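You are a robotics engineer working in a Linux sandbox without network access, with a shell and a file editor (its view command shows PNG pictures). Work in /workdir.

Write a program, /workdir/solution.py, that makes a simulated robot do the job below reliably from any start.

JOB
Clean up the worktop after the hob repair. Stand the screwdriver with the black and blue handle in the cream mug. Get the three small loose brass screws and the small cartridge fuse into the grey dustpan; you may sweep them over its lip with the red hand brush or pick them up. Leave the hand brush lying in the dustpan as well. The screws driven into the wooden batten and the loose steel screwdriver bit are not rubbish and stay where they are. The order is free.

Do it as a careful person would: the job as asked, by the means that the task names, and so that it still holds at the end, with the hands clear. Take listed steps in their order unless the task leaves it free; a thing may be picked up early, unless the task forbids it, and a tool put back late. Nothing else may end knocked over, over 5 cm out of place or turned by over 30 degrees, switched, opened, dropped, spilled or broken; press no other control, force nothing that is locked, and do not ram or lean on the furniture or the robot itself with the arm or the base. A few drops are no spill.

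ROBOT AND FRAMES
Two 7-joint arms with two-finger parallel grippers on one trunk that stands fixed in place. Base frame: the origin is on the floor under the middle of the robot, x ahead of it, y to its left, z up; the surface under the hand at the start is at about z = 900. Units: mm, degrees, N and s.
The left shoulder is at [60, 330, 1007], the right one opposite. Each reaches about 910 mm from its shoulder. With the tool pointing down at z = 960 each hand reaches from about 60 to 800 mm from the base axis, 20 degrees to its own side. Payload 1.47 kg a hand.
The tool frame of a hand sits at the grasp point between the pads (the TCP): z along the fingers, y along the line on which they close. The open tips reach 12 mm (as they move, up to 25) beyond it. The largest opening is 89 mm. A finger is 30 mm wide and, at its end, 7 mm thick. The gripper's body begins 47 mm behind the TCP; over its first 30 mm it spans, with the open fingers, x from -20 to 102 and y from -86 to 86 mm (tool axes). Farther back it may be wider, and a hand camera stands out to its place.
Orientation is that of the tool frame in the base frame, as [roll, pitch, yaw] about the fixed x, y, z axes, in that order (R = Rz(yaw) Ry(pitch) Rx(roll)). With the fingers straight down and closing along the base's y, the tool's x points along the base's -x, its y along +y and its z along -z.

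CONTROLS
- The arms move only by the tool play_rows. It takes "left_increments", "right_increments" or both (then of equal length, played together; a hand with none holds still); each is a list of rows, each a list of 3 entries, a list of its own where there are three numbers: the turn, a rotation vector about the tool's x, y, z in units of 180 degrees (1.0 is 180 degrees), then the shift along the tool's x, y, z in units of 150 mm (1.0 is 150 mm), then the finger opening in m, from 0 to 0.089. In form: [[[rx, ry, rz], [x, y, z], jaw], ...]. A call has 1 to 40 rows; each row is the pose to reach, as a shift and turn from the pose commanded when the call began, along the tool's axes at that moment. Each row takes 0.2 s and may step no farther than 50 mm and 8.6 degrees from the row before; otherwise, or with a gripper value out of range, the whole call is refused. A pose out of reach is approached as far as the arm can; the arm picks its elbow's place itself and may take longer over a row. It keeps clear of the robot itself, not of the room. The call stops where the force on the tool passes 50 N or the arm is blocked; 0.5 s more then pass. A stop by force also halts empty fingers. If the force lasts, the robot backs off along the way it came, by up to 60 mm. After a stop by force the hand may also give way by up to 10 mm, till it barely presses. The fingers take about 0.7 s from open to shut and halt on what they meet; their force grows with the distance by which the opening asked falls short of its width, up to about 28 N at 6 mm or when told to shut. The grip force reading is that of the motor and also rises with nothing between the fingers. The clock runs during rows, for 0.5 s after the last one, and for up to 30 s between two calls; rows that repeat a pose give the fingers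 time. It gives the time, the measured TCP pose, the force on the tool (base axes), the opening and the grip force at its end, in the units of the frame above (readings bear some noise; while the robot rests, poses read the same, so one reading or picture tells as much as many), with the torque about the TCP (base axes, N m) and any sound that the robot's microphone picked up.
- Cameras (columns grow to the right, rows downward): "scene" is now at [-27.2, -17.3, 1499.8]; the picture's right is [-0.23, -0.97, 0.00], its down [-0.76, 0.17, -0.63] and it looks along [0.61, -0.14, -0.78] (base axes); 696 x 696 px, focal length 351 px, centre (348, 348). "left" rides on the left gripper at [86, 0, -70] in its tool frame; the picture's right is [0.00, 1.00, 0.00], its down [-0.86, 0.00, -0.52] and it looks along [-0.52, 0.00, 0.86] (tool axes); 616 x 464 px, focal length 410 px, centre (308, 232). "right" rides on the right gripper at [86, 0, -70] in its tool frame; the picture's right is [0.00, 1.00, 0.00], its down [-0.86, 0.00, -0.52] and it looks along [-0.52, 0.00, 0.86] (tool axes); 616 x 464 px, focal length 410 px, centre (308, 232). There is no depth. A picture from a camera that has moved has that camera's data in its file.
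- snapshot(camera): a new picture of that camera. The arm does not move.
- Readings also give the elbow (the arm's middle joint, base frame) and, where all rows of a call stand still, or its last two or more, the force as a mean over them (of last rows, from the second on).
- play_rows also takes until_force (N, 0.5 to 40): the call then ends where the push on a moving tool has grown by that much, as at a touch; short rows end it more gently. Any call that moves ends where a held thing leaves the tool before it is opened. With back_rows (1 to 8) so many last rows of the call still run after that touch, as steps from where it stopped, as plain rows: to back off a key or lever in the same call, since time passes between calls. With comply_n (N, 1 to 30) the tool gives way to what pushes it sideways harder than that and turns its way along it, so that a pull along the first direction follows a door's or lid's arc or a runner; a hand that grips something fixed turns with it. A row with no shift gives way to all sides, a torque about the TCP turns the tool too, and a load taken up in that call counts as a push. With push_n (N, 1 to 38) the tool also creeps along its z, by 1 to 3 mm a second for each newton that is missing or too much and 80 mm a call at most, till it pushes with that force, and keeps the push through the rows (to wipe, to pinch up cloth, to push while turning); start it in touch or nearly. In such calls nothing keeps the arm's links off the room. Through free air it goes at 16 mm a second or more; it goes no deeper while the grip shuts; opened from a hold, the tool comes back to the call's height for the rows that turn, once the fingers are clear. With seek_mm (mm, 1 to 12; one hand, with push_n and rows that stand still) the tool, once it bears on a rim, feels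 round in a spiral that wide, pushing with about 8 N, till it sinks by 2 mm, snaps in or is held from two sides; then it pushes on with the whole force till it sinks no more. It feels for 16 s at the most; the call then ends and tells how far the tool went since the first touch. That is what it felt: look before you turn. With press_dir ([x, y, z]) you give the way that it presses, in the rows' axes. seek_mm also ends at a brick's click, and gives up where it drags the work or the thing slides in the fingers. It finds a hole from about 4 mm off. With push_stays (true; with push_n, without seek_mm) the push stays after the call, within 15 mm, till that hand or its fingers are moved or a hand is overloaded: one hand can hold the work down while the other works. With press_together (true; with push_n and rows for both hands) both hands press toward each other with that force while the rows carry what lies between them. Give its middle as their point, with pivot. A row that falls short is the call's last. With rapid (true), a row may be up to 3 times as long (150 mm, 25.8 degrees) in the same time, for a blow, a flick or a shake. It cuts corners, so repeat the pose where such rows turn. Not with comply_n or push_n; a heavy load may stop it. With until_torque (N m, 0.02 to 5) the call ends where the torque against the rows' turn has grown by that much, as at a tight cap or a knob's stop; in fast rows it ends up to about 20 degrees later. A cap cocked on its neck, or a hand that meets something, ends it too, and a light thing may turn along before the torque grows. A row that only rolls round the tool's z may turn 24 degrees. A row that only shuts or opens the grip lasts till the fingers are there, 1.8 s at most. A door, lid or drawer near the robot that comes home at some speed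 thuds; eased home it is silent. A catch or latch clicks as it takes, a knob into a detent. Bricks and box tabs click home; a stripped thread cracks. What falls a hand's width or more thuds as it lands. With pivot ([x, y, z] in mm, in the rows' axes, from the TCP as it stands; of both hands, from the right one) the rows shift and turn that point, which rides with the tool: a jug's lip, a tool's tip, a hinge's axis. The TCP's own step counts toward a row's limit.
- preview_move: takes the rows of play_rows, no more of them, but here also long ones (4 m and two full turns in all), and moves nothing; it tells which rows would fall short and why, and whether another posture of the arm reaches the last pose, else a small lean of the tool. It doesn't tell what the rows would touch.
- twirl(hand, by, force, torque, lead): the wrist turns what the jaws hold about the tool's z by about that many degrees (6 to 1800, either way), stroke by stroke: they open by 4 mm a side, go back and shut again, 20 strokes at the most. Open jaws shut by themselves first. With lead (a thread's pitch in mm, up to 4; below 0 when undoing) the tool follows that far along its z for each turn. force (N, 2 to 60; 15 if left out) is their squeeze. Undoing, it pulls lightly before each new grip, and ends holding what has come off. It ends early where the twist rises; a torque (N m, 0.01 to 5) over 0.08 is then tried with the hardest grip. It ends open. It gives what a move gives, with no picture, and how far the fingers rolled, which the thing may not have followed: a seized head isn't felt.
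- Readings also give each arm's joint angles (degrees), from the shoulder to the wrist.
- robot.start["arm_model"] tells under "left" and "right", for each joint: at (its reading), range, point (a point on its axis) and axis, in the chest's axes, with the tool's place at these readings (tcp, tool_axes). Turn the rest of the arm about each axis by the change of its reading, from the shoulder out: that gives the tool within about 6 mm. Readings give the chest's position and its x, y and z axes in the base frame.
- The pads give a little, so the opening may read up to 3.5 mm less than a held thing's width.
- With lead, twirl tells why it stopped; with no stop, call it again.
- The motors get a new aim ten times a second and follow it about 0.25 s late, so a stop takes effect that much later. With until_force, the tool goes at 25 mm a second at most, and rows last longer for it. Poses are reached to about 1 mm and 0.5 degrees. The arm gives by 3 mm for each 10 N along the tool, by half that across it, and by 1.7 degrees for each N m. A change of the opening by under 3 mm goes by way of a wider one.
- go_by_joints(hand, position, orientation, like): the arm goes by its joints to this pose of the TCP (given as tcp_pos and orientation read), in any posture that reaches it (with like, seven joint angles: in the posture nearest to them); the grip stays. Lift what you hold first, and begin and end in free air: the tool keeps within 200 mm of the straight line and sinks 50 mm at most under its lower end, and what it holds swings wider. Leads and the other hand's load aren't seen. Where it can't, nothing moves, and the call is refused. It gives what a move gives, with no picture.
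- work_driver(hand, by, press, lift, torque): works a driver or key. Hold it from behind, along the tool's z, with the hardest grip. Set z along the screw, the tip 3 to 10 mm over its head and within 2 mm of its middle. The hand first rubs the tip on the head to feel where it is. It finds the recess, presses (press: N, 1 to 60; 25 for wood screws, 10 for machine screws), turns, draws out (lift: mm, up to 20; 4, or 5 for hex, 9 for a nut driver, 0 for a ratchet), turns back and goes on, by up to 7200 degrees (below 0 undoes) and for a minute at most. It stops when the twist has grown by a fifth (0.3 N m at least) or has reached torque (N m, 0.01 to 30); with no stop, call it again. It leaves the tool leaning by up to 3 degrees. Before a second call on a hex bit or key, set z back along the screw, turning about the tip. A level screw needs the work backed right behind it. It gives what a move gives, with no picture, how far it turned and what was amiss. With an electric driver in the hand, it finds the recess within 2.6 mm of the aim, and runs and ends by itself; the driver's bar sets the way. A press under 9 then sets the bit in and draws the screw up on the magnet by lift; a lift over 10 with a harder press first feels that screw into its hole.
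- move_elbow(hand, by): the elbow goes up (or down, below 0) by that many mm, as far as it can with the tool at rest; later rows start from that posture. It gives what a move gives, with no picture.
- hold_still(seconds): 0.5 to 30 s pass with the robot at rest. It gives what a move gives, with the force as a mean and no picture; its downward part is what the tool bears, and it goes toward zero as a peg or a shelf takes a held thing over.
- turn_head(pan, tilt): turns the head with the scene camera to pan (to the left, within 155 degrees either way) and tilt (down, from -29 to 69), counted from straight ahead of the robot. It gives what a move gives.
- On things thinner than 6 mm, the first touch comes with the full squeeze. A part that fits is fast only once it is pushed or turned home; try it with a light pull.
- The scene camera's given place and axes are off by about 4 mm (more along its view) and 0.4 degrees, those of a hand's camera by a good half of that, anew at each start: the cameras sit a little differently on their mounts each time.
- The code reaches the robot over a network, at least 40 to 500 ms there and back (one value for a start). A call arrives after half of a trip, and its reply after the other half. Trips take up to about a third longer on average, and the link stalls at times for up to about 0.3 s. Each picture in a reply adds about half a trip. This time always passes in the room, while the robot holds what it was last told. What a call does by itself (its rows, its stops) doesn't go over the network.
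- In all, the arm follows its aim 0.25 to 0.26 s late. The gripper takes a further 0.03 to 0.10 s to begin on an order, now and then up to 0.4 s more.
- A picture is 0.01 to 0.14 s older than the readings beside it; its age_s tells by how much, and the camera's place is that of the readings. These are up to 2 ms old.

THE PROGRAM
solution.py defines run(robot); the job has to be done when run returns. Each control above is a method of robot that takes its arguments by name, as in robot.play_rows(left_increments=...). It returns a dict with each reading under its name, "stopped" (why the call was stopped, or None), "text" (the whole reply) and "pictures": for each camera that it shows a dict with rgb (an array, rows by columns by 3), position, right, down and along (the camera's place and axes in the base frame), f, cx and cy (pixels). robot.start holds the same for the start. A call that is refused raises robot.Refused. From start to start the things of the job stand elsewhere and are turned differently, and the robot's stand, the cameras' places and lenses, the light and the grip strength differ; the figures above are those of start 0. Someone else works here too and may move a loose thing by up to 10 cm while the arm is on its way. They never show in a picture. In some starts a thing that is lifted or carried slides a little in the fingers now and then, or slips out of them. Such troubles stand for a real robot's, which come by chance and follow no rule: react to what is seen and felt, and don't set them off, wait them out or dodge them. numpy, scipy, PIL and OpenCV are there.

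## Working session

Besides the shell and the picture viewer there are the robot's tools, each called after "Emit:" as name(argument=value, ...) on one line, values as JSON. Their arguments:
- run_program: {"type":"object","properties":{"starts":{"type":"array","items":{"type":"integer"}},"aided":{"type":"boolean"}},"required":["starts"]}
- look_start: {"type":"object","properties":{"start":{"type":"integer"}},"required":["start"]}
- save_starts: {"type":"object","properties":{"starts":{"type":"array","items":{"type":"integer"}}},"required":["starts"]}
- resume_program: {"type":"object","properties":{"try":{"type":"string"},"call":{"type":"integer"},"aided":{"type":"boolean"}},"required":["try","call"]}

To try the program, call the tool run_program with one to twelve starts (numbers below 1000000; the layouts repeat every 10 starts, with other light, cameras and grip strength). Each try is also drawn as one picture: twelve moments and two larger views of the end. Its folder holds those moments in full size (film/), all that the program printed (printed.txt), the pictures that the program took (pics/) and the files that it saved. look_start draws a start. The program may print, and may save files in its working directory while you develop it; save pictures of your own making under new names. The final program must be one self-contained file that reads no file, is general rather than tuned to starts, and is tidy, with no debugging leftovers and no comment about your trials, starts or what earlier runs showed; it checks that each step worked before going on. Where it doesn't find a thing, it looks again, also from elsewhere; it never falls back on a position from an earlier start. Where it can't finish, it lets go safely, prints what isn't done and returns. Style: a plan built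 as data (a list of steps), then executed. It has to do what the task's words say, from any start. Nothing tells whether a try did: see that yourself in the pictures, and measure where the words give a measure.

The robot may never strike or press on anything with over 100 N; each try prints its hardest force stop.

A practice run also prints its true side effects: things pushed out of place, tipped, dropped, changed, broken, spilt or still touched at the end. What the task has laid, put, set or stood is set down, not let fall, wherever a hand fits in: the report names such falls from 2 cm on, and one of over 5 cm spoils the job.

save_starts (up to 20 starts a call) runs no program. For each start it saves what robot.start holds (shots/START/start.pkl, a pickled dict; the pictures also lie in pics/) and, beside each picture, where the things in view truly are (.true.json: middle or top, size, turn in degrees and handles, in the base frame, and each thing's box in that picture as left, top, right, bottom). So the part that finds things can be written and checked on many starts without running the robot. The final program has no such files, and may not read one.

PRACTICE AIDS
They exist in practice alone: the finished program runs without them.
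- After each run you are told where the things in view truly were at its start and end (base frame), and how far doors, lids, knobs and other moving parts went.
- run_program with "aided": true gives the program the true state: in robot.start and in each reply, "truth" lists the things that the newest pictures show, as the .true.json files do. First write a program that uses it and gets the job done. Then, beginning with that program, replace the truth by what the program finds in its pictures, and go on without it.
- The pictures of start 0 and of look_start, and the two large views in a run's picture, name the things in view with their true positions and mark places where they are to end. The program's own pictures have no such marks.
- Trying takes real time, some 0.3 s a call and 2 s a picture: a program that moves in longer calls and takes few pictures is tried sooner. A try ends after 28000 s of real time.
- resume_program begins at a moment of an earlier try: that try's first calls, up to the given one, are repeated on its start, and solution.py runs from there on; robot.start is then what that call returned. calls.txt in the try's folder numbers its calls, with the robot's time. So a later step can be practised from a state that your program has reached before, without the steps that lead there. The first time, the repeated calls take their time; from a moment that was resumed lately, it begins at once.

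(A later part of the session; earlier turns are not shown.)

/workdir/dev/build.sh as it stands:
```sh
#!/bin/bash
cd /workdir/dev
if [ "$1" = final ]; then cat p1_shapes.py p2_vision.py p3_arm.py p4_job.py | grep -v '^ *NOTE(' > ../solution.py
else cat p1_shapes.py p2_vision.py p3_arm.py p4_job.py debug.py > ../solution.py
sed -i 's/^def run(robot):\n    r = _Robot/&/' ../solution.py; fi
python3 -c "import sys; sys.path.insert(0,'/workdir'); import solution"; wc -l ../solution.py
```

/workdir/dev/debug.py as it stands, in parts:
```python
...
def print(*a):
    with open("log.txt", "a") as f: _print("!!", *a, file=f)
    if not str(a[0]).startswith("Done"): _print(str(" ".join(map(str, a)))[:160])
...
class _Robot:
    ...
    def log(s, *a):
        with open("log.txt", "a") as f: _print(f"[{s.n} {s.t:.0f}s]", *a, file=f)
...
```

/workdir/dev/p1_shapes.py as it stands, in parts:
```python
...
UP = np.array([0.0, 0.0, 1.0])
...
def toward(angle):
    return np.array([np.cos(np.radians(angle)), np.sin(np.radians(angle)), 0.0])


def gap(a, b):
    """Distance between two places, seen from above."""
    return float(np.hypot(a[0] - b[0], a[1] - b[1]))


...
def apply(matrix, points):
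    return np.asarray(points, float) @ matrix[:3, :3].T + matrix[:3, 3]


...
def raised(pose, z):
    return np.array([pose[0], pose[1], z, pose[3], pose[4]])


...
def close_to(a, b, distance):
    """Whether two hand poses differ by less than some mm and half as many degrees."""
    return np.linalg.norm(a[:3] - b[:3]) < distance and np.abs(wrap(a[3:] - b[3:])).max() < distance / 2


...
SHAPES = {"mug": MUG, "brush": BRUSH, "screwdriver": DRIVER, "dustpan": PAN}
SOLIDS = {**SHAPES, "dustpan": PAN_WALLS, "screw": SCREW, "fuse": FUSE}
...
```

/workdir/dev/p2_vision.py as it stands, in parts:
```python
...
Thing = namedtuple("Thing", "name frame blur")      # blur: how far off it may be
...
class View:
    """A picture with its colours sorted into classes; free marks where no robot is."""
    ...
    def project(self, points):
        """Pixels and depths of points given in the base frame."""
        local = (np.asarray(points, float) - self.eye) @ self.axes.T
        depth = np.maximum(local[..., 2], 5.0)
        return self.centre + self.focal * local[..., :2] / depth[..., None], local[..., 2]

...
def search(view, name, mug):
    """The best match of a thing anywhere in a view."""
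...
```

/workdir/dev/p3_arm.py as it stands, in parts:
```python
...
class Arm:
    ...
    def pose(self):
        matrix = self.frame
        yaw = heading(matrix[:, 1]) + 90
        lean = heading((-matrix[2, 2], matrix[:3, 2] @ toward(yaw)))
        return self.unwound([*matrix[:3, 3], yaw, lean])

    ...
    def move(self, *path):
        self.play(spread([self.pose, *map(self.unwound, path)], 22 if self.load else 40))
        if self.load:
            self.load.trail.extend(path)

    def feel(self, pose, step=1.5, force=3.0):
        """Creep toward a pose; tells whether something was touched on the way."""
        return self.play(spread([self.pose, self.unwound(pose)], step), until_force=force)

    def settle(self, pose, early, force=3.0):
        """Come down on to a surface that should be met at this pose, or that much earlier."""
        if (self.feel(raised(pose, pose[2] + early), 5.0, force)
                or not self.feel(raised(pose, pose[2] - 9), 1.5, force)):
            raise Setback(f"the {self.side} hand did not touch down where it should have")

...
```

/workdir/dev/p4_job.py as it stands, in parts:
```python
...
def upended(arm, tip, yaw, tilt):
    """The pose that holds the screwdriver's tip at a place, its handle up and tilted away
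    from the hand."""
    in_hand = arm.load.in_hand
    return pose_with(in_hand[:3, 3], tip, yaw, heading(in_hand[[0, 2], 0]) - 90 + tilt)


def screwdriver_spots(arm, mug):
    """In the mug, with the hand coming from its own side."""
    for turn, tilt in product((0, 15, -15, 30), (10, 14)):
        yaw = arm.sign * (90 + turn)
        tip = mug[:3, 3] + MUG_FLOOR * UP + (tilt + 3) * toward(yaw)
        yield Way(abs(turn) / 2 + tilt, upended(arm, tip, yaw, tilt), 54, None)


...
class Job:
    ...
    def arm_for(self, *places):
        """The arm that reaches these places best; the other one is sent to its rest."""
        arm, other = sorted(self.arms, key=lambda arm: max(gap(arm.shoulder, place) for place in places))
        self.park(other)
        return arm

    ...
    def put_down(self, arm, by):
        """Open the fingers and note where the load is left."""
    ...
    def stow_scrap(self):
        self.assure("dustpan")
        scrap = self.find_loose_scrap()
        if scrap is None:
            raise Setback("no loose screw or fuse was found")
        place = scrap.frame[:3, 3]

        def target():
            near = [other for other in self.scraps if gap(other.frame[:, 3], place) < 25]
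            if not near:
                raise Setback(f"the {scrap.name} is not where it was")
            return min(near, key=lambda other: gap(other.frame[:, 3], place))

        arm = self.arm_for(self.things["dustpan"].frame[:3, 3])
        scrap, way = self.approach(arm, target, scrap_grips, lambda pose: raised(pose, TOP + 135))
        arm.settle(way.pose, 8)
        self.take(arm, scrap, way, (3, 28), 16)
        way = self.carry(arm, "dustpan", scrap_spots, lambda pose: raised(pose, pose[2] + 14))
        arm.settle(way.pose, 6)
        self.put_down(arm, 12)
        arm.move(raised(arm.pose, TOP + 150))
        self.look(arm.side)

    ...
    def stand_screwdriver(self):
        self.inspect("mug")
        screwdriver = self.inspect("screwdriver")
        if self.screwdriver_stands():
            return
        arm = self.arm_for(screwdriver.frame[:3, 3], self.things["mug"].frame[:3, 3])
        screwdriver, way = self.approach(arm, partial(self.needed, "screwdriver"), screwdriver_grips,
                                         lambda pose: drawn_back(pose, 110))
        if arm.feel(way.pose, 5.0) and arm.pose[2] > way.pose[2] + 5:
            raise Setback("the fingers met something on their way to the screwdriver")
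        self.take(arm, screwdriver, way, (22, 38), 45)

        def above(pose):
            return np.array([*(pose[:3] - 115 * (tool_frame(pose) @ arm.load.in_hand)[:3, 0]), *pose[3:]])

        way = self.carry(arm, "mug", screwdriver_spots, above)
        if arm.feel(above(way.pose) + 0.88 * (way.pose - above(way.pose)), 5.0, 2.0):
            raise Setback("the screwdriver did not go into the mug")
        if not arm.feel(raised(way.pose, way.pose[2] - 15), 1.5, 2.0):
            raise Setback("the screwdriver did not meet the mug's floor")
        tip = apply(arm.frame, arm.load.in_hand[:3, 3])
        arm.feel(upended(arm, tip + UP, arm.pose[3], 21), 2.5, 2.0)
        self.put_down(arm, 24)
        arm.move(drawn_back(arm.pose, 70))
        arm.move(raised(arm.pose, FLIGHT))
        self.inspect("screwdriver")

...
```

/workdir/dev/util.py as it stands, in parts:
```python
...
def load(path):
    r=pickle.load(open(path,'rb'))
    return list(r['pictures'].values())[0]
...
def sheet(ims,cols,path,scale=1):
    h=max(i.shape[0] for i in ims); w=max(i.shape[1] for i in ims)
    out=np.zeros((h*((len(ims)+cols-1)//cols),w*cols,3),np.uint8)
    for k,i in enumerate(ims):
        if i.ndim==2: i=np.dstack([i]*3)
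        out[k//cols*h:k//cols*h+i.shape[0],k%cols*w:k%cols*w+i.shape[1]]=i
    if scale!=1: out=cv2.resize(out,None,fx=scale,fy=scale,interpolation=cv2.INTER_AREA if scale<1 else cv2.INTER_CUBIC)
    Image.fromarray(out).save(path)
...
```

View /workdir/dev/v.png

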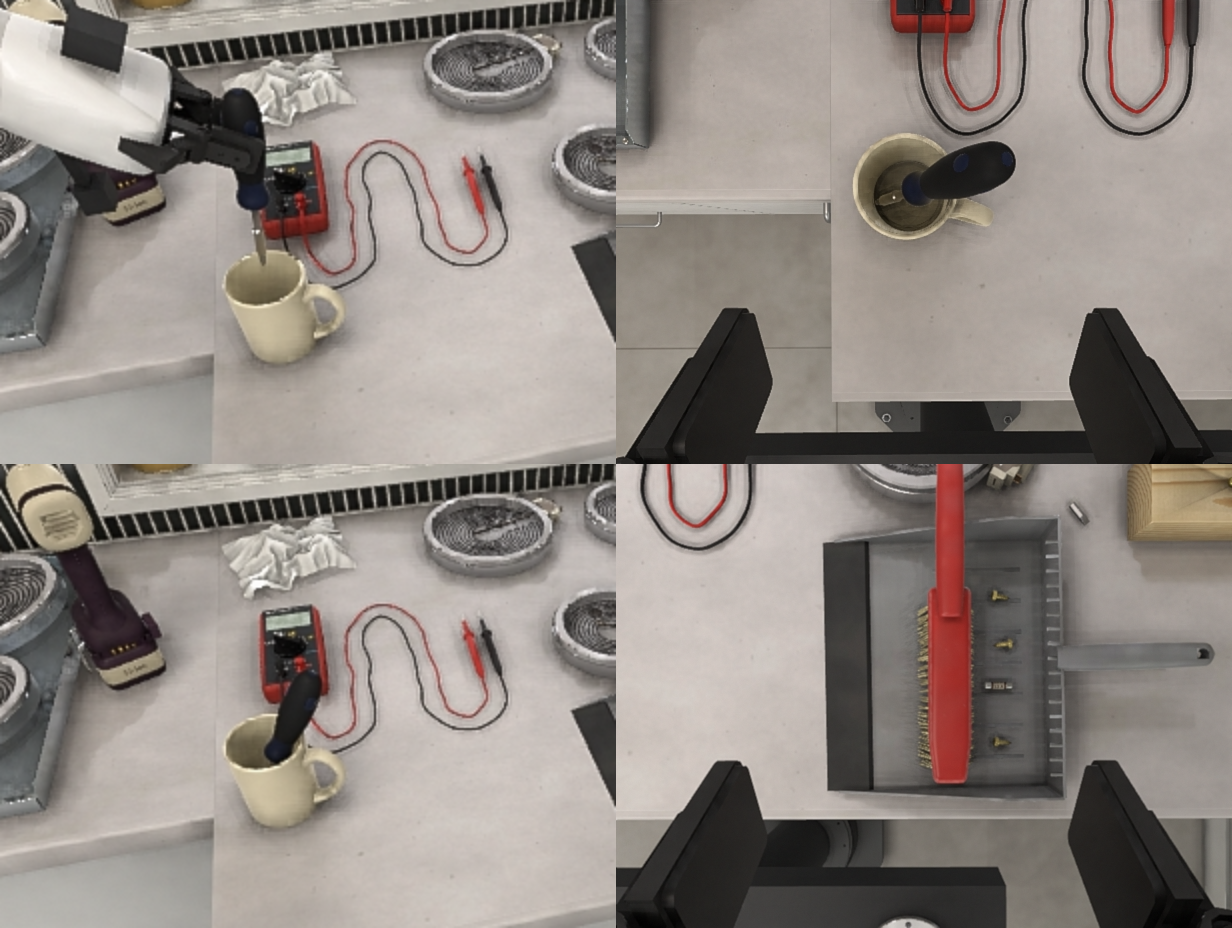

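```bash
cd /workdir/dev; python3 - <<'E'
s=open('p4_job.py').read()
s=s.replace('''        arm.settle(way.pose, 6)
        self.put_down(arm, 12)''','''        arm.settle(way.pose, 6)
        arm.move(raised(arm.pose, arm.pose[2] + 2))
        self.put_down(arm, 12)''')
s=s.replace('''        tip = apply(arm.frame, arm.load.in_hand[:3, 3])
        arm.feel(upended(arm, tip + UP, arm.pose[3], 21), 2.5, 2.0)
''','')
s=s.replace('''product((0, 15, -15, 30), (10, 14))''','''product((0, 15, -15, 30), (14, 18))''')
s=s.replace('''(tilt + 3) * toward(yaw)''','''(tilt + 2) * toward(yaw)''')
s=s.replace('''        arm, other = sorted(self.arms, key=lambda arm: max(gap(arm.shoulder, place) for place in places))
''','''        arm, other = sorted(self.arms, key=lambda arm: max(gap(arm.shoulder, place) for place in places)
                            + 120 * close_to(arm.pose, arm.rest, 30))
''')
open('p4_job.py','w').write(s)
E
./build.sh
```

```text
1140 ../solution.py
```

Emit:
run_program(starts=[1,2,3,4,5,6,7,8,9,10], aided=true)

```text
start 1: the program ran to its end; ended at 344 s after 178 calls; force stops 0; side effects: none; picture: runs/009_start1/film.png
truly, at the start (base frame, mm): bit screwdriver middle [622.0, 303.0, 914.0], turned 108.0 degrees; case screw middle [444.0, -106.0, 904.0], turned -50.0 degrees; dustpan middle [440.0, -428.0, 932.0], turned 90.0 degrees; case screw middle [505.0, -60.0, 904.0], turned -90.0 degrees; case screw middle [425.0, -20.0, 904.0], turned -90.0 degrees; 13 amp fuse middle [507.0, -140.0, 903.0], turned -90.0 degrees; hand brush middle [362.0, 61.0, 939.0], turned 86.0 degrees; mug middle [487.0, 131.0, 947.0], turned 17.0 degrees; black lead plug middle [673.0, 82.0, 943.0], turned -90.0 degrees; red lead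 plug middle [673.0, 58.0, 943.0], turned -90.0 degrees; black test lead middle [657.0, -48.0, 905.0]
truly, at the end (base frame, mm): bit screwdriver middle [470.0, 107.0, 992.0], turned 162.0 degrees; dustpan middle [440.0, -428.0, 932.0], turned 90.0 degrees; case screw middle [372.0, -428.0, 907.0], turned 176.0 degrees; 13 amp fuse middle [419.0, -427.0, 906.0], turned 180.0 degrees; hand brush middle [391.0, -372.0, 943.0], turned 0.0 degrees
truly, parts that move: meter dial turns from 0 (shut) to 165 (open) degrees: 0 at the start, 0 to 0 on the way, 0 at the end; top tool drawer slides from 0 (shut) to 420 (open) mm: 0 at the start, 0 to 0 on the way, 0 at the end; second tool drawer slides from 0 (shut) to 420 (open) mm: 0 at the start, 0 to 0 on the way, 0 at the end; spare battery release button turns from 0 (shut) to 14 (open) degrees: -0 at the start, -0 to -0 on the way, -0 at the end
Setback: the mug was not found
END calls 178 time 344.2 cpu 52

start 2: the program ran to its end; ended at 281 s after 152 calls; force stops 0; side effects: none; picture: runs/009_start2/film.png
truly, at the start (base frame, mm): bit screwdriver middle [572.0, 353.0, 914.0], turned 108.0 degrees; case screw middle [394.0, -57.0, 904.0], turned -50.0 degrees; dustpan middle [390.0, -378.0, 932.0], turned 90.0 degrees; case screw middle [455.0, -10.0, 904.0], turned -90.0 degrees; case screw middle [375.0, 30.0, 904.0], turned -90.0 degrees; 13 amp fuse middle [457.0, -90.0, 903.0], turned -90.0 degrees; hand brush middle [311.0, -29.0, 939.0], turned -98.0 degrees; mug middle [460.0, 166.0, 947.0], turned -104.0 degrees; black test lead middle [607.0, 2.0, 905.0]; black test probe middle [667.0, -134.0, 907.0], turned -90.0 degrees; red test probe middle [667.0,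 -110.0, 907.0], turned -90.0 degrees; scorched heating element middle [631.0, -315.0, 914.0], turned -120.0 degrees; red test lead middle [642.0, 2.0, 905.0]; red lead plug middle [623.0, 108.0, 943.0], turned -90.0 degrees; black lead plug middle [623.0, 132.0, 943.0], turned -90.0 degrees
truly, at the end (base frame, mm): bit screwdriver middle [468.0, 164.0, 993.0], turned 167.0 degrees; case screw middle [421.0, -383.0, 907.0], turned 3.0 degrees; dustpan middle [390.0, -378.0, 932.0], turned 90.0 degrees; case screw middle [325.0, -381.0, 907.0], turned -174.0 degrees; 13 amp fuse middle [371.0, -380.0, 906.0], turned 180.0 degrees; hand brush middle [446.0, -328.0, 943.0], turned 180.0 degrees; support batten middle [555.0, -680.0, 922.0], turned -90.0 degrees
truly, parts that move: meter dial turns from 0 (shut) to 165 (open) degrees: 0 at the start, 0 to 0 on the way, 0 at the end; top tool drawer slides from 0 (shut) to 420 (open) mm: 0 at the start, 0 to 0 on the way, 0 at the end; second tool drawer slides from 0 (shut) to 420 (open) mm: 0 at the start, 0 to 0 on the way, 0 at the end
END calls 152 time 280.5 cpu 41

start 3: the program ran to its end; ended at 278 s after 156 calls; force stops 0; side effects: none; picture: runs/009_start3/film.png
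truly, at the start (base frame, mm): bit screwdriver middle [672.0, 353.0, 914.0], turned 108.0 degrees; case screw middle [494.0, -57.0, 904.0], turned -50.0 degrees; dustpan middle [490.0, -378.0, 932.0], turned 90.0 degrees; case screw middle [555.0, -10.0, 904.0], turned -90.0 degrees; case screw middle [475.0, 30.0, 904.0], turned -90.0 degrees; 13 amp fuse middle [557.0, -90.0, 903.0], turned -90.0 degrees; hand brush middle [390.0, 91.0, 939.0], turned -90.0 degrees; mug middle [490.0, 111.0, 947.0], turned 85.0 degrees; red lead plug middle [723.0, 108.0, 943.0], turned -90.0 degrees; black lead plug middle [723.0, 132.0, 943.0], turned -90.0 degrees
truly, at the end (base frame, mm): bit screwdriver middle [486.0, 74.0, 992.0], turned -180.0 degrees; dustpan middle [490.0, -378.0, 932.0], turned 90.0 degrees; case screw middle [419.0, -385.0, 907.0], turned 176.0 degrees; hand brush middle [534.0, -304.0, 943.0], turned 180.0 degrees
truly, parts that move: meter dial turns from 0 (shut) to 165 (open) degrees: 0 at the start, 0 to 0 on the way, 0 at the end; top tool drawer slides from 0 (shut) to 420 (open) mm: 0 at the start, 0 to 0 on the way, 0 at the end; second tool drawer slides from 0 (shut) to 420 (open) mm: 0 at the start, 0 to 0 on the way, 0 at the end
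END calls 156 time 277.6 cpu 40

start 4: the program ran to its end; ended at 300 s after 152 calls; force stops 0; side effects: none; picture: runs/009_start4/film.png
truly, at the start (base frame, mm): bit screwdriver middle [622.0, 303.0, 914.0], turned 108.0 degrees; mug top [437.0, 111.0, 907.0], turned -49.0 degrees; case screw middle [444.0, -107.0, 904.0], turned -50.0 degrees; dustpan middle [440.0, -428.0, 932.0], turned 90.0 degrees; case screw middle [505.0, -60.0, 904.0], turned -90.0 degrees; case screw middle [425.0, -20.0, 904.0], turned -90.0 degrees; 13 amp fuse middle [507.0, -140.0, 903.0], turned -90.0 degrees; hand brush middle [340.0, 41.0, 939.0], turned -90.0 degrees; mug middle [449.0, 97.0, 947.0], turned -49.0 degrees
truly, at the end (base frame, mm): bit screwdriver middle [433.0, 93.0, 992.0], turned 173.0 degrees; dustpan middle [440.0, -428.0, 932.0], turned 90.0 degrees; case screw middle [369.0, -433.0, 907.0], turned 176.0 degrees; 13 amp fuse middle [415.0, -428.0, 906.0], turned 180.0 degrees; hand brush middle [487.0, -373.0, 943.0], turned 180.0 degrees
truly, parts that move: meter dial turns from 0 (shut) to 165 (open) degrees: 0 at the start, 0 to 0 on the way, 0 at the end; top tool drawer slides from 0 (shut) to 420 (open) mm: 0 at the start, 0 to 0 on the way, 0 at the end; second tool drawer slides from 0 (shut) to 420 (open) mm: 0 at the start, 0 to 0 on the way, 0 at the end
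END calls 152 time 299.4 cpu 45

start 5: the program ran to its end; ended at 305 s after 155 calls; force stops 0; side effects: none; picture: runs/009_start5/film.png
truly, at the start (base frame, mm): bit screwdriver middle [672.0, 253.0, 914.0], turned 108.0 degrees; case screw middle [494.0, -157.0, 904.0], turned -50.0 degrees; dustpan middle [490.0, -478.0, 932.0], turned 90.0 degrees; case screw middle [555.0, -110.0, 904.0], turned -90.0 degrees; case screw middle [475.0, -70.0, 904.0], turned -90.0 degrees; 13 amp fuse middle [557.0, -190.0, 903.0], turned -90.0 degrees; hand brush middle [379.0, 18.0, 939.0], turned -82.0 degrees; mug middle [538.0, 39.0, 947.0], turned -141.0 degrees
truly, at the end (base frame, mm): bit screwdriver middle [551.0, 32.0, 993.0], turned 155.0 degrees; dustpan middle [490.0, -478.0, 932.0], turned 90.0 degrees; hand brush middle [535.0, -413.0, 943.0], turned 180.0 degrees
truly, parts that move: meter dial turns from 0 (shut) to 165 (open) degrees: 0 at the start, 0 to 0 on the way, 0 at the end; top tool drawer slides from 0 (shut) to 420 (open) mm: 0 at the start, 0 to 0 on the way, 0 at the end; second tool drawer slides from 0 (shut) to 420 (open) mm: 0 at the start, 0 to 0 on the way, 0 at the end
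Setback: the left arm fell short
END calls 155 time 304.8 cpu 34

start 6: the program ran to its end; ended at 298 s after 154 calls; force stops 0; side effects: none; picture: runs/009_start6/film.png
truly, at the start (base frame, mm): bit screwdriver middle [622.0, 253.0, 914.0], turned 108.0 degrees; mug top [461.0, 78.0, 907.0], turned -102.0 degrees; case screw middle [444.0, -157.0, 904.0], turned -50.0 degrees; dustpan middle [440.0, -478.0, 932.0], turned 90.0 degrees; case screw middle [505.0, -110.0, 904.0], turned -90.0 degrees; case screw middle [425.0, -70.0, 904.0], turned -90.0 degrees; 13 amp fuse middle [507.0, -190.0, 903.0], turned -90.0 degrees; hand brush middle [344.0, -30.0, 939.0], turned -80.0 degrees; mug middle [457.0, 60.0, 947.0], turned -102.0 degrees
truly, at the end (base frame, mm): bit screwdriver middle [459.0, 60.0, 992.0], turned 165.0 degrees; dustpan middle [440.0, -478.0, 932.0], turned 90.0 degrees; case screw middle [370.0, -480.0, 907.0], turned 173.0 degrees; hand brush middle [478.0, -410.0, 943.0], turned -180.0 degrees
truly, parts that move: meter dial turns from 0 (shut) to 165 (open) degrees: 0 at the start, 0 to 0 on the way, 0 at the end; top tool drawer slides from 0 (shut) to 420 (open) mm: 0 at the start, 0 to 0 on the way, 0 at the end; second tool drawer slides from 0 (shut) to 420 (open) mm: 0 at the start, 0 to 0 on the way, 0 at the end
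END calls 154 time 297.4 cpu 47

start 7: the program ran to its end; ended at 241 s after 151 calls; force stops 0; side effects: none; picture: runs/009_start7/film.png
truly, at the start (base frame, mm): bit screwdriver middle [622.0, 303.0, 914.0], turned 108.0 degrees; mug top [550.0, 133.0, 907.0], turned 176.0 degrees; case screw middle [444.0, -107.0, 904.0], turned -50.0 degrees; dustpan middle [440.0, -428.0, 932.0], turned 90.0 degrees; case screw middle [505.0, -60.0, 904.0], turned -90.0 degrees; case screw middle [425.0, -20.0, 904.0], turned -90.0 degrees; 13 amp fuse middle [507.0, -140.0, 903.0], turned -90.0 degrees; hand brush middle [334.0, -36.0, 939.0], turned -95.0 degrees; mug middle [532.0, 134.0, 947.0], turned 176.0 degrees; black lead plug middle [673.0, 82.0, 943.0], turned -90.0 degrees; red lead plug middle [673.0, 58.0, 943.0], turned -90.0 degrees; black test lead middle [657.0, -48.0, 905.0]; meter dial middle [728.0, 70.0, 939.0], turned to 0.0 degrees (shut 0.0, open 165.0); red test lead middle [692.0, -48.0, 905.0]; multimeter middle [740.0, 70.0, 919.0], turned -90.0 degrees
truly, at the end (base frame, mm): bit screwdriver middle [553.0, 115.0, 992.0], turned 167.0 degrees; mug top [551.0, 133.0, 907.0], turned 175.0 degrees; dustpan middle [440.0, -428.0, 932.0], turned 90.0 degrees; case screw middle [367.0, -438.0, 907.0], turned -171.0 degrees; 13 amp fuse middle [415.0, -436.0, 906.0], turned -180.0 degrees; hand brush middle [482.0, -379.0, 943.0], turned -180.0 degrees
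truly, parts that move: meter dial turns from 0 (shut) to 165 (open) degrees: 0 at the start, 0 to 0 on the way, 0 at the end; top tool drawer slides from 0 (shut) to 420 (open) mm: 0 at the start, 0 to 0 on the way, 0 at the end; second tool drawer slides from 0 (shut) to 420 (open) mm: 0 at the start, 0 to 0 on the way, 0 at the end
END calls 151 time 241.3 cpu 39

start 8: the program ran to its end; ended at 267 s after 151 calls; force stops 0; side effects: none; picture: runs/009_start8/film.png
truly, at the start (base frame, mm): bit screwdriver middle [622.0, 303.0, 914.0], turned 108.0 degrees; mug top [490.0, 71.0, 907.0], turned 112.0 degrees; case screw middle [444.0, -106.0, 904.0], turned -50.0 degrees; dustpan middle [440.0, -428.0, 932.0], turned 90.0 degrees; case screw middle [505.0, -60.0, 904.0], turned -90.0 degrees; case screw middle [425.0, -20.0, 904.0], turned -90.0 degrees; 13 amp fuse middle [507.0, -140.0, 903.0], turned -90.0 degrees; hand brush middle [373.0, -2.0, 939.0], turned -92.0 degrees; front right outer spade middle [713.0, 566.0, 937.0], turned 80.0 degrees; large heating element middle [713.0, 748.0, 933.0], turned -53.0 degrees; front right black wire middle [735.0, 592.0, 930.0]; front right inner spade middle [737.0, 559.0, 936.0], turned 80.0 degrees; front right black wire middle [748.0, 588.0, 933.0]; front left black wire middle [762.0, 626.0, 926.0]; small heating element middle [705.0, 465.0, 934.0], turned 80.0 degrees; front left inner spade middle [771.0, 647.0, 932.0], turned -53.0 degrees
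truly, at the end (base frame, mm): bit screwdriver middle [490.0, 52.0, 992.0], turned 173.0 degrees; dustpan middle [441.0, -428.0, 932.0], turned 90.0 degrees; case screw middle [375.0, -434.0, 907.0], turned -169.0 degrees; 13 amp fuse middle [419.0, -434.0, 906.0], turned -179.0 degrees; hand brush middle [496.0, -376.0, 943.0], turned -180.0 degrees
truly, parts that move: meter dial turns from 0 (shut) to 165 (open) degrees: 0 at the start, 0 to 0 on the way, 0 at the end; top tool drawer slides from 0 (shut) to 420 (open) mm: 0 at the start, 0 to 0 on the way, 0 at the end; second tool drawer slides from 0 (shut) to 420 (open) mm: 0 at the start, 0 to 0 on the way, 0 at the end
END calls 151 time 266.9 cpu 47

start 9: the program ran to its end; ended at 580 s after 308 calls; force stops 0; side effects: none; picture: runs/009_start9/film.png
truly, at the start (base frame, mm): bit screwdriver middle [672.0, 353.0, 914.0], turned 108.0 degrees; mug top [527.0, 104.0, 907.0], turned 143.0 degrees; case screw middle [494.0, -57.0, 904.0], turned -50.0 degrees; dustpan middle [490.0, -378.0, 932.0], turned 90.0 degrees; case screw middle [555.0, -10.0, 904.0], turned -90.0 degrees; case screw middle [475.0, 30.0, 904.0], turned -90.0 degrees; 13 amp fuse middle [557.0, -90.0, 903.0], turned -90.0 degrees; hand brush middle [397.0, 2.0, 939.0], turned -92.0 degrees; mug middle [513.0, 115.0, 947.0], turned 143.0 degrees
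truly, at the end (base frame, mm): bit screwdriver middle [527.0, 85.0, 992.0], turned 156.0 degrees; dustpan middle [490.0, -378.0, 932.0], turned 90.0 degrees; case screw middle [423.0, -353.0, 907.0], turned -103.0 degrees; hand brush middle [538.0, -321.0, 943.0], turned 180.0 degrees
truly, parts that move: meter dial turns from 0 (shut) to 165 (open) degrees: 0 at the start, 0 to 0 on the way, 0 at the end; top tool drawer slides from 0 (shut) to 420 (open) mm: 0 at the start, 0 to 0 on the way, 0 at the end; second tool drawer slides from 0 (shut) to 420 (open) mm: 0 at the start, 0 to 0 on the way, 0 at the end; spare battery release button turns from 0 (shut) to 14 (open) degrees: -0 at the start, -0 to -0 on the way, -0 at the end
Setback: no loose screw or fuse was found
Setback: no loose screw or fuse was found
Setback: no loose screw or fuse was found
Setback: the mug was not found
END calls 308 time 580.3 cpu 155

start 10: the program ran to its end; ended at 271 s after 152 calls; force stops 0; side effects: none; picture: runs/009_start10/film.png
truly, at the start (base frame, mm): bit screwdriver middle [622.0, 303.0, 914.0], turned 108.0 degrees; mug top [503.0, 93.0, 907.0], turned -109.0 degrees; case screw middle [444.0, -106.0, 904.0], turned -50.0 degrees; dustpan middle [440.0, -428.0, 932.0], turned 90.0 degrees; case screw middle [505.0, -60.0, 904.0], turned -90.0 degrees; case screw middle [425.0, -20.0, 904.0], turned -90.0 degrees; 13 amp fuse middle [507.0, -140.0, 903.0], turned -90.0 degrees; hand brush middle [340.0, 41.0, 939.0], turned -90.0 degrees; mug middle [497.0, 76.0, 947.0], turned -109.0 degrees
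truly, at the end (base frame, mm): bit screwdriver middle [506.0, 75.0, 992.0], turned 155.0 degrees; dustpan middle [440.0, -428.0, 932.0], turned 90.0 degrees; case screw middle [375.0, -435.0, 907.0], turned -178.0 degrees; 13 amp fuse middle [421.0, -434.0, 906.0], turned -179.0 degrees; hand brush middle [497.0, -379.0, 943.0], turned 180.0 degrees
truly, parts that move: meter dial turns from 0 (shut) to 165 (open) degrees: 0 at the start, 0 to 0 on the way, 0 at the end; top tool drawer slides from 0 (shut) to 420 (open) mm: 0 at the start, 0 to 0 on the way, 0 at the end; second tool drawer slides from 0 (shut) to 420 (open) mm: 0 at the start, 0 to 0 on the way, 0 at the end
END calls 152 time 271.1 cpu 39
```

```bash
cd /workdir; cat > dev/lg.sh <<'E'
#!/bin/bash
# lg.sh run from to : compact log
awk -v a=$2 -v b=$3 '{n=substr($1,2)+0; if ($1=="!!") n=last; last=n; if (n>=a && n<=b) print}' /workdir/runs/$1/log.txt | sed -e 's/  */ /g' -e 's/\[ /[/g' -e 's/\.[0-9]\([] ]\)/\1/g' -e 's/\.\([] ]\)/\1/g' -e 's/stopped in row [0-9]* (\(left\|right\) hand)://' -e 's/screwdriver/drv/g; s/dustpan/pan/g' | cut -c1-${4:-210}
E
chmod +x dev/lg.sh; grep -n "!! Setback" runs/009_start*/log.txt; for s in 1 5 9; do echo "--- $s"; grep -n -B7 -m1 "!! Setback" runs/009_start$s/log.txt | sed -e 's/  */ /g' | cut -c1-230; done
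```

```text
runs/009_start1/log.txt:216:!! Setback: the mug was not found
runs/009_start5/log.txt:7:!! Setback: the left arm fell short
runs/009_start9/log.txt:252:!! Setback: no loose screw or fuse was found
runs/009_start9/log.txt:299:!! Setback: no loose screw or fuse was found
runs/009_start9/log.txt:323:!! Setback: no loose screw or fuse was found
runs/009_start9/log.txt:365:!! Setback: the mug was not found
--- 1
209-[163 314s] rows left 8 [ 330.8 491.3 1250.4] [179.8 -0.3 20.3] w 87.8 q [ 8 -24 -25 89 -10 112 2] 
210-[164 317s] rows right 8 [ 574.4 -331.3 1200.7] [179.7 -30.9 -0.1] w 87.5 q [ -2 -14 2 106 0 58 0] 
211-[165 317s] look right mug[489.5 127.3]15b10 dustpan[ 441.1 -352.4]-90b4 brush[ 391.2 -372.3]-0b4 screwdriver[473. 108.1]91b3 f[ 415.8 -430.6] s[ 464.5 -434.5] s[ 511.3 -428.6] s[ 371.8 -427.1]
212-[166 322s] rows right 10 [ 401.6 -627.1 1191.9] [-179.5 -31.2 -0.4] w 87.5 q [ -8 -25 -33 110 8 68 -43] 
213-[167 322s] look right mug[489.5 127.3]15b10 dustpan[ 441.1 -352.4]-90b4 brush[ 391.2 -372.3]-0b4 screwdriver[473. 108.1]91b3 f[ 419.1 -421.8] s[ 467.5 -428.4] s[ 514.5 -421.8] s[ 371.8 -427.1]
214-[168 327s] rows right 6 [ 572.7 -631.1 1199.8] [179.8 -31.2 0.3] w 87.5 q [ -4 6 -36 83 25 68 -44] 
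215-[169 327s] look right mug[489.5 127.3]15b10 dustpan[ 441.1 -352.4]-90b4 brush[ 391.2 -372.3]-0b4 screwdriver[473. 108.1]91b3 f[ 419.1 -421.8] s[ 467.5 -428.4] s[ 514.5 -421.8] s[ 371.8 -427.1]
216:!! Setback: the mug was not found
--- 5
1-[0 0s] == take_stock
2-[1 6s] rows left 25 [ 329.6 488.7 1250. ] [179.8 0. 20. ] w 88.8 q [-14 -21 -11 89 -4 112 -6] 
3-[2 12s] rows right 25 [ 329.2 -490.2 1250. ] [-179.9 0. -20.3] w 88.8 q [ 5 -23 -23 89 -9 112 1] 
4-[3 12s] look scene mug[536.1 34.1]-144b16 brush[379.2 12.9]-84b12 screwdriver[3919.3 1542.5]18b102 dustpan[ 494.2 -409. ]-90b18 
5-[3 12s] == inspect screwdriver
6-[4 18s] rows left 28 [ 404. 764.5 1237.5] [-179.9 -8.2 14.8] w 88.8 q [-48 36 -27 20 26 119 -41] 
7:!! Setback: the left arm fell short
--- 9
245-[194 338s] rows left 10 [ 327.7 492.7 1247.2] [179.6 -0.4 20. ] w 87.7 q [ 12 -25 -27 90 -12 112 3] 
246-[195 340s] rows right 8 [ 572.4 -632.3 1195.3] [179.7 -30.9 0.2] w 87.7 q [-13 6 -26 84 23 67 -43] 
247-[196 340s] look right mug[512.7 117.9]144b6 dustpan[ 490.8 -298.8]-90b4 brush[ 539.3 -319.4]-180b4 screwdriver[526.2 89.2]98b3 s[ 512.3 -370.3] s[ 557.7 -368.4] f[ 462.4 -374.2]
248-[197 344s] rows right 9 [ 330.5 -491.5 1251.1] [179.7 -0.3 -20.1] w 87.7 q [-10 -21 -13 89 -5 112 -4] 
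249-[198 346s] rows left 8 [ 569.6 570.2 1197.1] [-179.6 -30.7 0. ] w 87.7 q [ 21 -4 -49 93 13 63 -32] 
250-[198 346s] TRUTH large heating element [763. 798. 933.] -53.0 5
251-[199 346s] look left mug[512.7 117.9]144b6 dustpan[ 490.8 -298.8]-90b4 brush[ 539.3 -319.4]-180b4 screwdriver[526.2 89.2]98b3 s[ 512.3 -370.3] s[ 557.7 -368.4] f[ 462.4 -374.2]
252:!! Setback: no loose screw or fuse was found
```

```bash
cd /workdir; dev/lg.sh 009_start9 58 100 250 | grep -v "look scene" | sed 's/mug\[.*pan\[[^]]*\][-0-9b]*//; s/ q \[.*\]//' ; python3 - <<'E'
import re,glob
for f in sorted(glob.glob('runs/00[89]_start*/log.txt')):
    w={'left':88,'right':88}; out=[]; prev=False
    for l in open(f):
        m=re.search(r'rows (\w+) .* w ([\d.]+)',l)
        if m:
            prev=held if 'held' in dir() else False
            w[m[1]]=float(m[2]); held=min(w.values())<11 or any(31<x<37 for x in w.values())
        if 'TRUTH' in l and not held and not prev and 'case screw' not in l: out.append(' '.join(l.split()))
    print(f,out)
E
```

```text
[58 107s] rows right 21 [554 -7 931] [-179 -0 -17] w 30 
[59 109s] rows right 11 [555 -7 925] [-179 -0 -17] w 30  TOUCH 
[60 110s] rows right 1 [555 -6 925] [-179 -0 -17] w 9 
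[60 110s] TRUTH case screw [557 -7 904] -100 77
[61 111s] rows right 1 [555 -7 941] [179 0 -17] w 9 
[61 111s] TRUTH case screw [557 -8 919] -100 77
[63 111s] choose [420 -351 928 -17 0 ] jaw 21 cost 38.3
[64 114s] rows right 10 [487 -179 941] [179 0 -17] w 9 
[64 114s] TRUTH case screw [489 -179 920] -100 77
[66 118s] rows right 10 [420 -351 941] [-179 0 -17] w 9 
[66 118s] TRUTH case screw [422 -351 920] -100 77
[68 119s] rows right 2 [420 -352 934] [-179 -0 -17] w 9 
[68 119s] TRUTH case screw [423 -352 913] -100 77
[69 121s] rows right 11 [422 -351 929 ] [180 0 -17] w 9  TOUCH 
[69 121s] TRUTH case screw [424 -351 907] -100 78
[70 122s] rows right 1 [421 -351 931] [-179 -0 -17] w 9 
[70 122s] TRUTH case screw [423 -351 910] -100 78
[71 123s] rows right 1 [421 -351 930] [-179 -0 -17] w 20 
[72 125s] rows right 3 [421 -349 1050] [179 -0 -17] w 20 
[73 125s] look right  s[420 -350 ] f[465 -373] s[472 32] s[512 -376]
[74 125s] preview right hand would fall short: row 5, 6 (row 5: joint 7 at its end (1 is at the shoulder); short by 1 mm and 7 degrees; another posture of the arm reaches the last pose)
[75 125s] preview right hand would fall short: row 5, 6 (row 5: joint 7 at its end (1 is at the shoulder); short by 1 mm and 7 degrees; another posture of the arm reaches the last pose)
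[76 125s] preview right hand would fall short: row 5, 6 (row 5: joint 7 at its end (1 is at the shoulder); short by 1 mm and 6 degrees; another posture of the arm reaches the last pose)
[77 125s] preview right hand would fall short: row 5, 6 (row 5: joint 7 at its end (1 is at the shoulder); short by 1 mm and 7 degrees; another posture of the arm reaches the last pose)
[78 125s] choose [468 32 924 369 0 ] jaw 30 cost 13.5
[79 128s] rows right 10 [472 29 1036] [-180 0 9] w 29 
[80 128s] look right  s[474 32] s[420 -350 ] f[465 -373] s[512 -376]
[81 128s] choose [474 32 924 -150 0 ] jaw 30 cost 14.0
[82 135s] rows right 26 [471 33 1034] [179 0 -150] w 29 
[83 135s] look right  s[471 29 ] s[420 -350 ] f[465 -373] s[512 -376]
[84 135s] choose [463 27 924 193 0 ] jaw 30 cost 19.5
[85 137s] rows right 2 [464 26 1035] [179 0 -166] w 29 
[86 137s] look right  s[470 29] s[420 -350 ] f[465 -373] s[512 -376]
[87 137s] choose [462 27 924 194 0 ] jaw 30 cost 19.5
[88 143s] rows right 21 [463 25 932 ] [-179 -0 -165] w 29 
[89 145s] rows right 11 [463 27 925 ] [179 0 -165] w 29  TOUCH 
[90 146s] rows right 1 [463 27 925 ] [179 0 -165] w 9 
[91 147s] rows right 1 [463 27 940] [-179 -0 -165] w 9 
[91 147s] TRUTH case screw [476 29 919] -91 79
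[93 147s] choose [556 -368 928 104 0 ] jaw 21 cost 9.8
[94 151s] rows right 12 [510 -169 941] [179 0 149] w 9 
[94 151s] TRUTH case screw [520 -177 920] -136 79
[96 155s] rows right 12 [554 -369 941] [-180 0 104] w 9 
[96 155s] TRUTH case screw [556 -383 921] 179 79
[98 157s] rows right 2 [557 -368 934] [179 0 104] w 9 
[98 157s] TRUTH case screw [559 -381 913] 179 79
[99 159s] rows right 11 [557 -367 928] [-179 0 104] w 9  TOUCH 
[99 159s] TRUTH case screw [559 -381 907] 180 79
[100 159s] rows right 1 [557 -367 930] [-179 0 104] w 9 
runs/008_start0/log.txt []
runs/009_start1/log.txt ['[146 274s] TRUTH cross bit [468. 152. 918.] 162.0 148', '[161 310s] TRUTH large heating element [896. 478. 934.] 121.0 6']
runs/009_start10/log.txt []
runs/009_start2/log.txt []
runs/009_start3/log.txt []
runs/009_start4/log.txt []
runs/009_start5/log.txt []
runs/009_start6/log.txt []
runs/009_start7/log.txt []
runs/009_start8/log.txt []
runs/009_start9/log.txt ['[198 346s] TRUTH large heating element [763. 798. 933.] -53.0 5', '[274 497s] TRUTH cross bit [526. 131. 918.] 156.0 148']
```

```bash
cd /workdir; cat > dev/rp.py <<'E'
import sys,glob,time,pickle; sys.path.insert(0,'/workdir/dev')
from util import sheet,uv
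_notes=[]
def NOTE(*a): _notes.append(a)
exec(''.join(open(f'/workdir/dev/{n}.py').read() for n in ('p1_shapes','p2_vision','p3_arm','p4_job')))
np.set_printoptions(precision=2,suppress=True,linewidth=200)
def get(f):
    d=pickle.load(open(f,'rb')); p=dict(d['picture']); p['rgb']=cv2.imdecode(d['png'],1)
    v=View(p,d['balance']); v.free=np.unpackbits(d['free'])[:v.free.size].reshape(v.free.shape).copy()
    d['rgb']=p['rgb']; d['things']={n:Thing(*t) for n,t in d['things'].items()}; d['scraps']=[Thing(*t) for t in d['scraps']]
    return d,v
def draw(d,v,extra=(),masks=False):
    im=d['rgb'].copy(); im[v.free==0]=im[v.free==0]//2+np.uint8([0,0,60])
    for t in [*d['things'].values(),*d['scraps'],*extra]:
        for col,pts in SHAPES.get(t.name,SOLIDS[t.name]):
            px,z=v.project(apply(t.frame,pts))
            if z.min()>5: cv2.polylines(im,[cv2.convexHull(np.round(px).astype(np.int32))],True,(0,255,0) if t.blur<30 else (255,0,255),1)
    if masks:
        c=v.colours
        m=np.dstack([c['red']*255+c['cream']*220+c['dark']*90,c['cream']*220+c['dark']*90+c['black']*100,c['blue']*255+c['grey']*70])*v.free[...,None]
        im=np.hstack([im,np.uint8(np.clip(m,0,255))])
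    return im
def L(run,n): return f'/workdir/runs/{run}/look{int(n):03d}.pkl'
if __name__=='__main__':
    ims=[]
    for a in sys.argv[1:]:
        run,ns=a.split(':')
        for n in ns.split(','): ims.append(draw(*get(L(run,n.rstrip('m'))),masks=n.endswith('m')))
    cols=1 if max(i.shape[1] for i in ims)>800 else 2 if len(ims)<=4 else 3
    sheet(ims,min(cols,len(ims)),'/workdir/dev/v.png',1 if len(ims)<=4 else .7)
E
grep "look right" runs/009_start9/log.txt | sed -n '12,18p' | sed 's/mug.*b[0-9]* //' | cut -c1-150; python3 dev/rp.py 009_start5:3 009_start9:83,120,152
```

```text
[105 167s]   look right s[ 414.  -351.3] f[ 459.8 -374.8] s[ 510.8 -377.3] s[ 556.5 -377.3]
[108 172s]   look right f[ 459.8 -374.8] s[ 510.8 -377.3] s[ 556.5 -377.3]
[124 197s]   look right f[ 464.1 -373.8] s[ 514.6 -376. ] s[ 559.8 -376. ]
[158 261s]   look right f[ 464.3 -373.7] s[ 515.1 -375.4] s[ 560.3 -376.1]
[160 263s]   look right f[ 465.  -374.2] s[ 515.9 -376.3] s[ 560.8 -376.8]
[162 268s]   look right f[ 465.  -374.2] s[ 515.9 -376.3] s[ 560.8 -376.8]
[164 272s]   look right f[ 464.9 -375. ] s[ 515.9 -376.8] s[ 560.8 -376.8]Traceback (most recent call last):
  File "/workdir/dev/rp.py", line 28, in <module>
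    for n in ns.split(','): ims.append(draw(*get(L(run,n.rstrip('m'))),masks=n.endswith('m')))
                                             ~~~^^^^^^^^^^^^^^^^^^^^^^
  File "/workdir/dev/rp.py", line 8, in get
    d=pickle.load(open(f,'rb')); p=dict(d['picture']); p['rgb']=cv2.imdecode(d['png'],1)
                  ~~~~^^^^^^^^
FileNotFoundError: [Errno 2] No such file or directory: '/workdir/runs/009_start9/look120.pkl'
```

```bash
cd /workdir; python3 dev/rp.py 009_start5:3 009_start9:83,108,160
```

```text
(no output)
```

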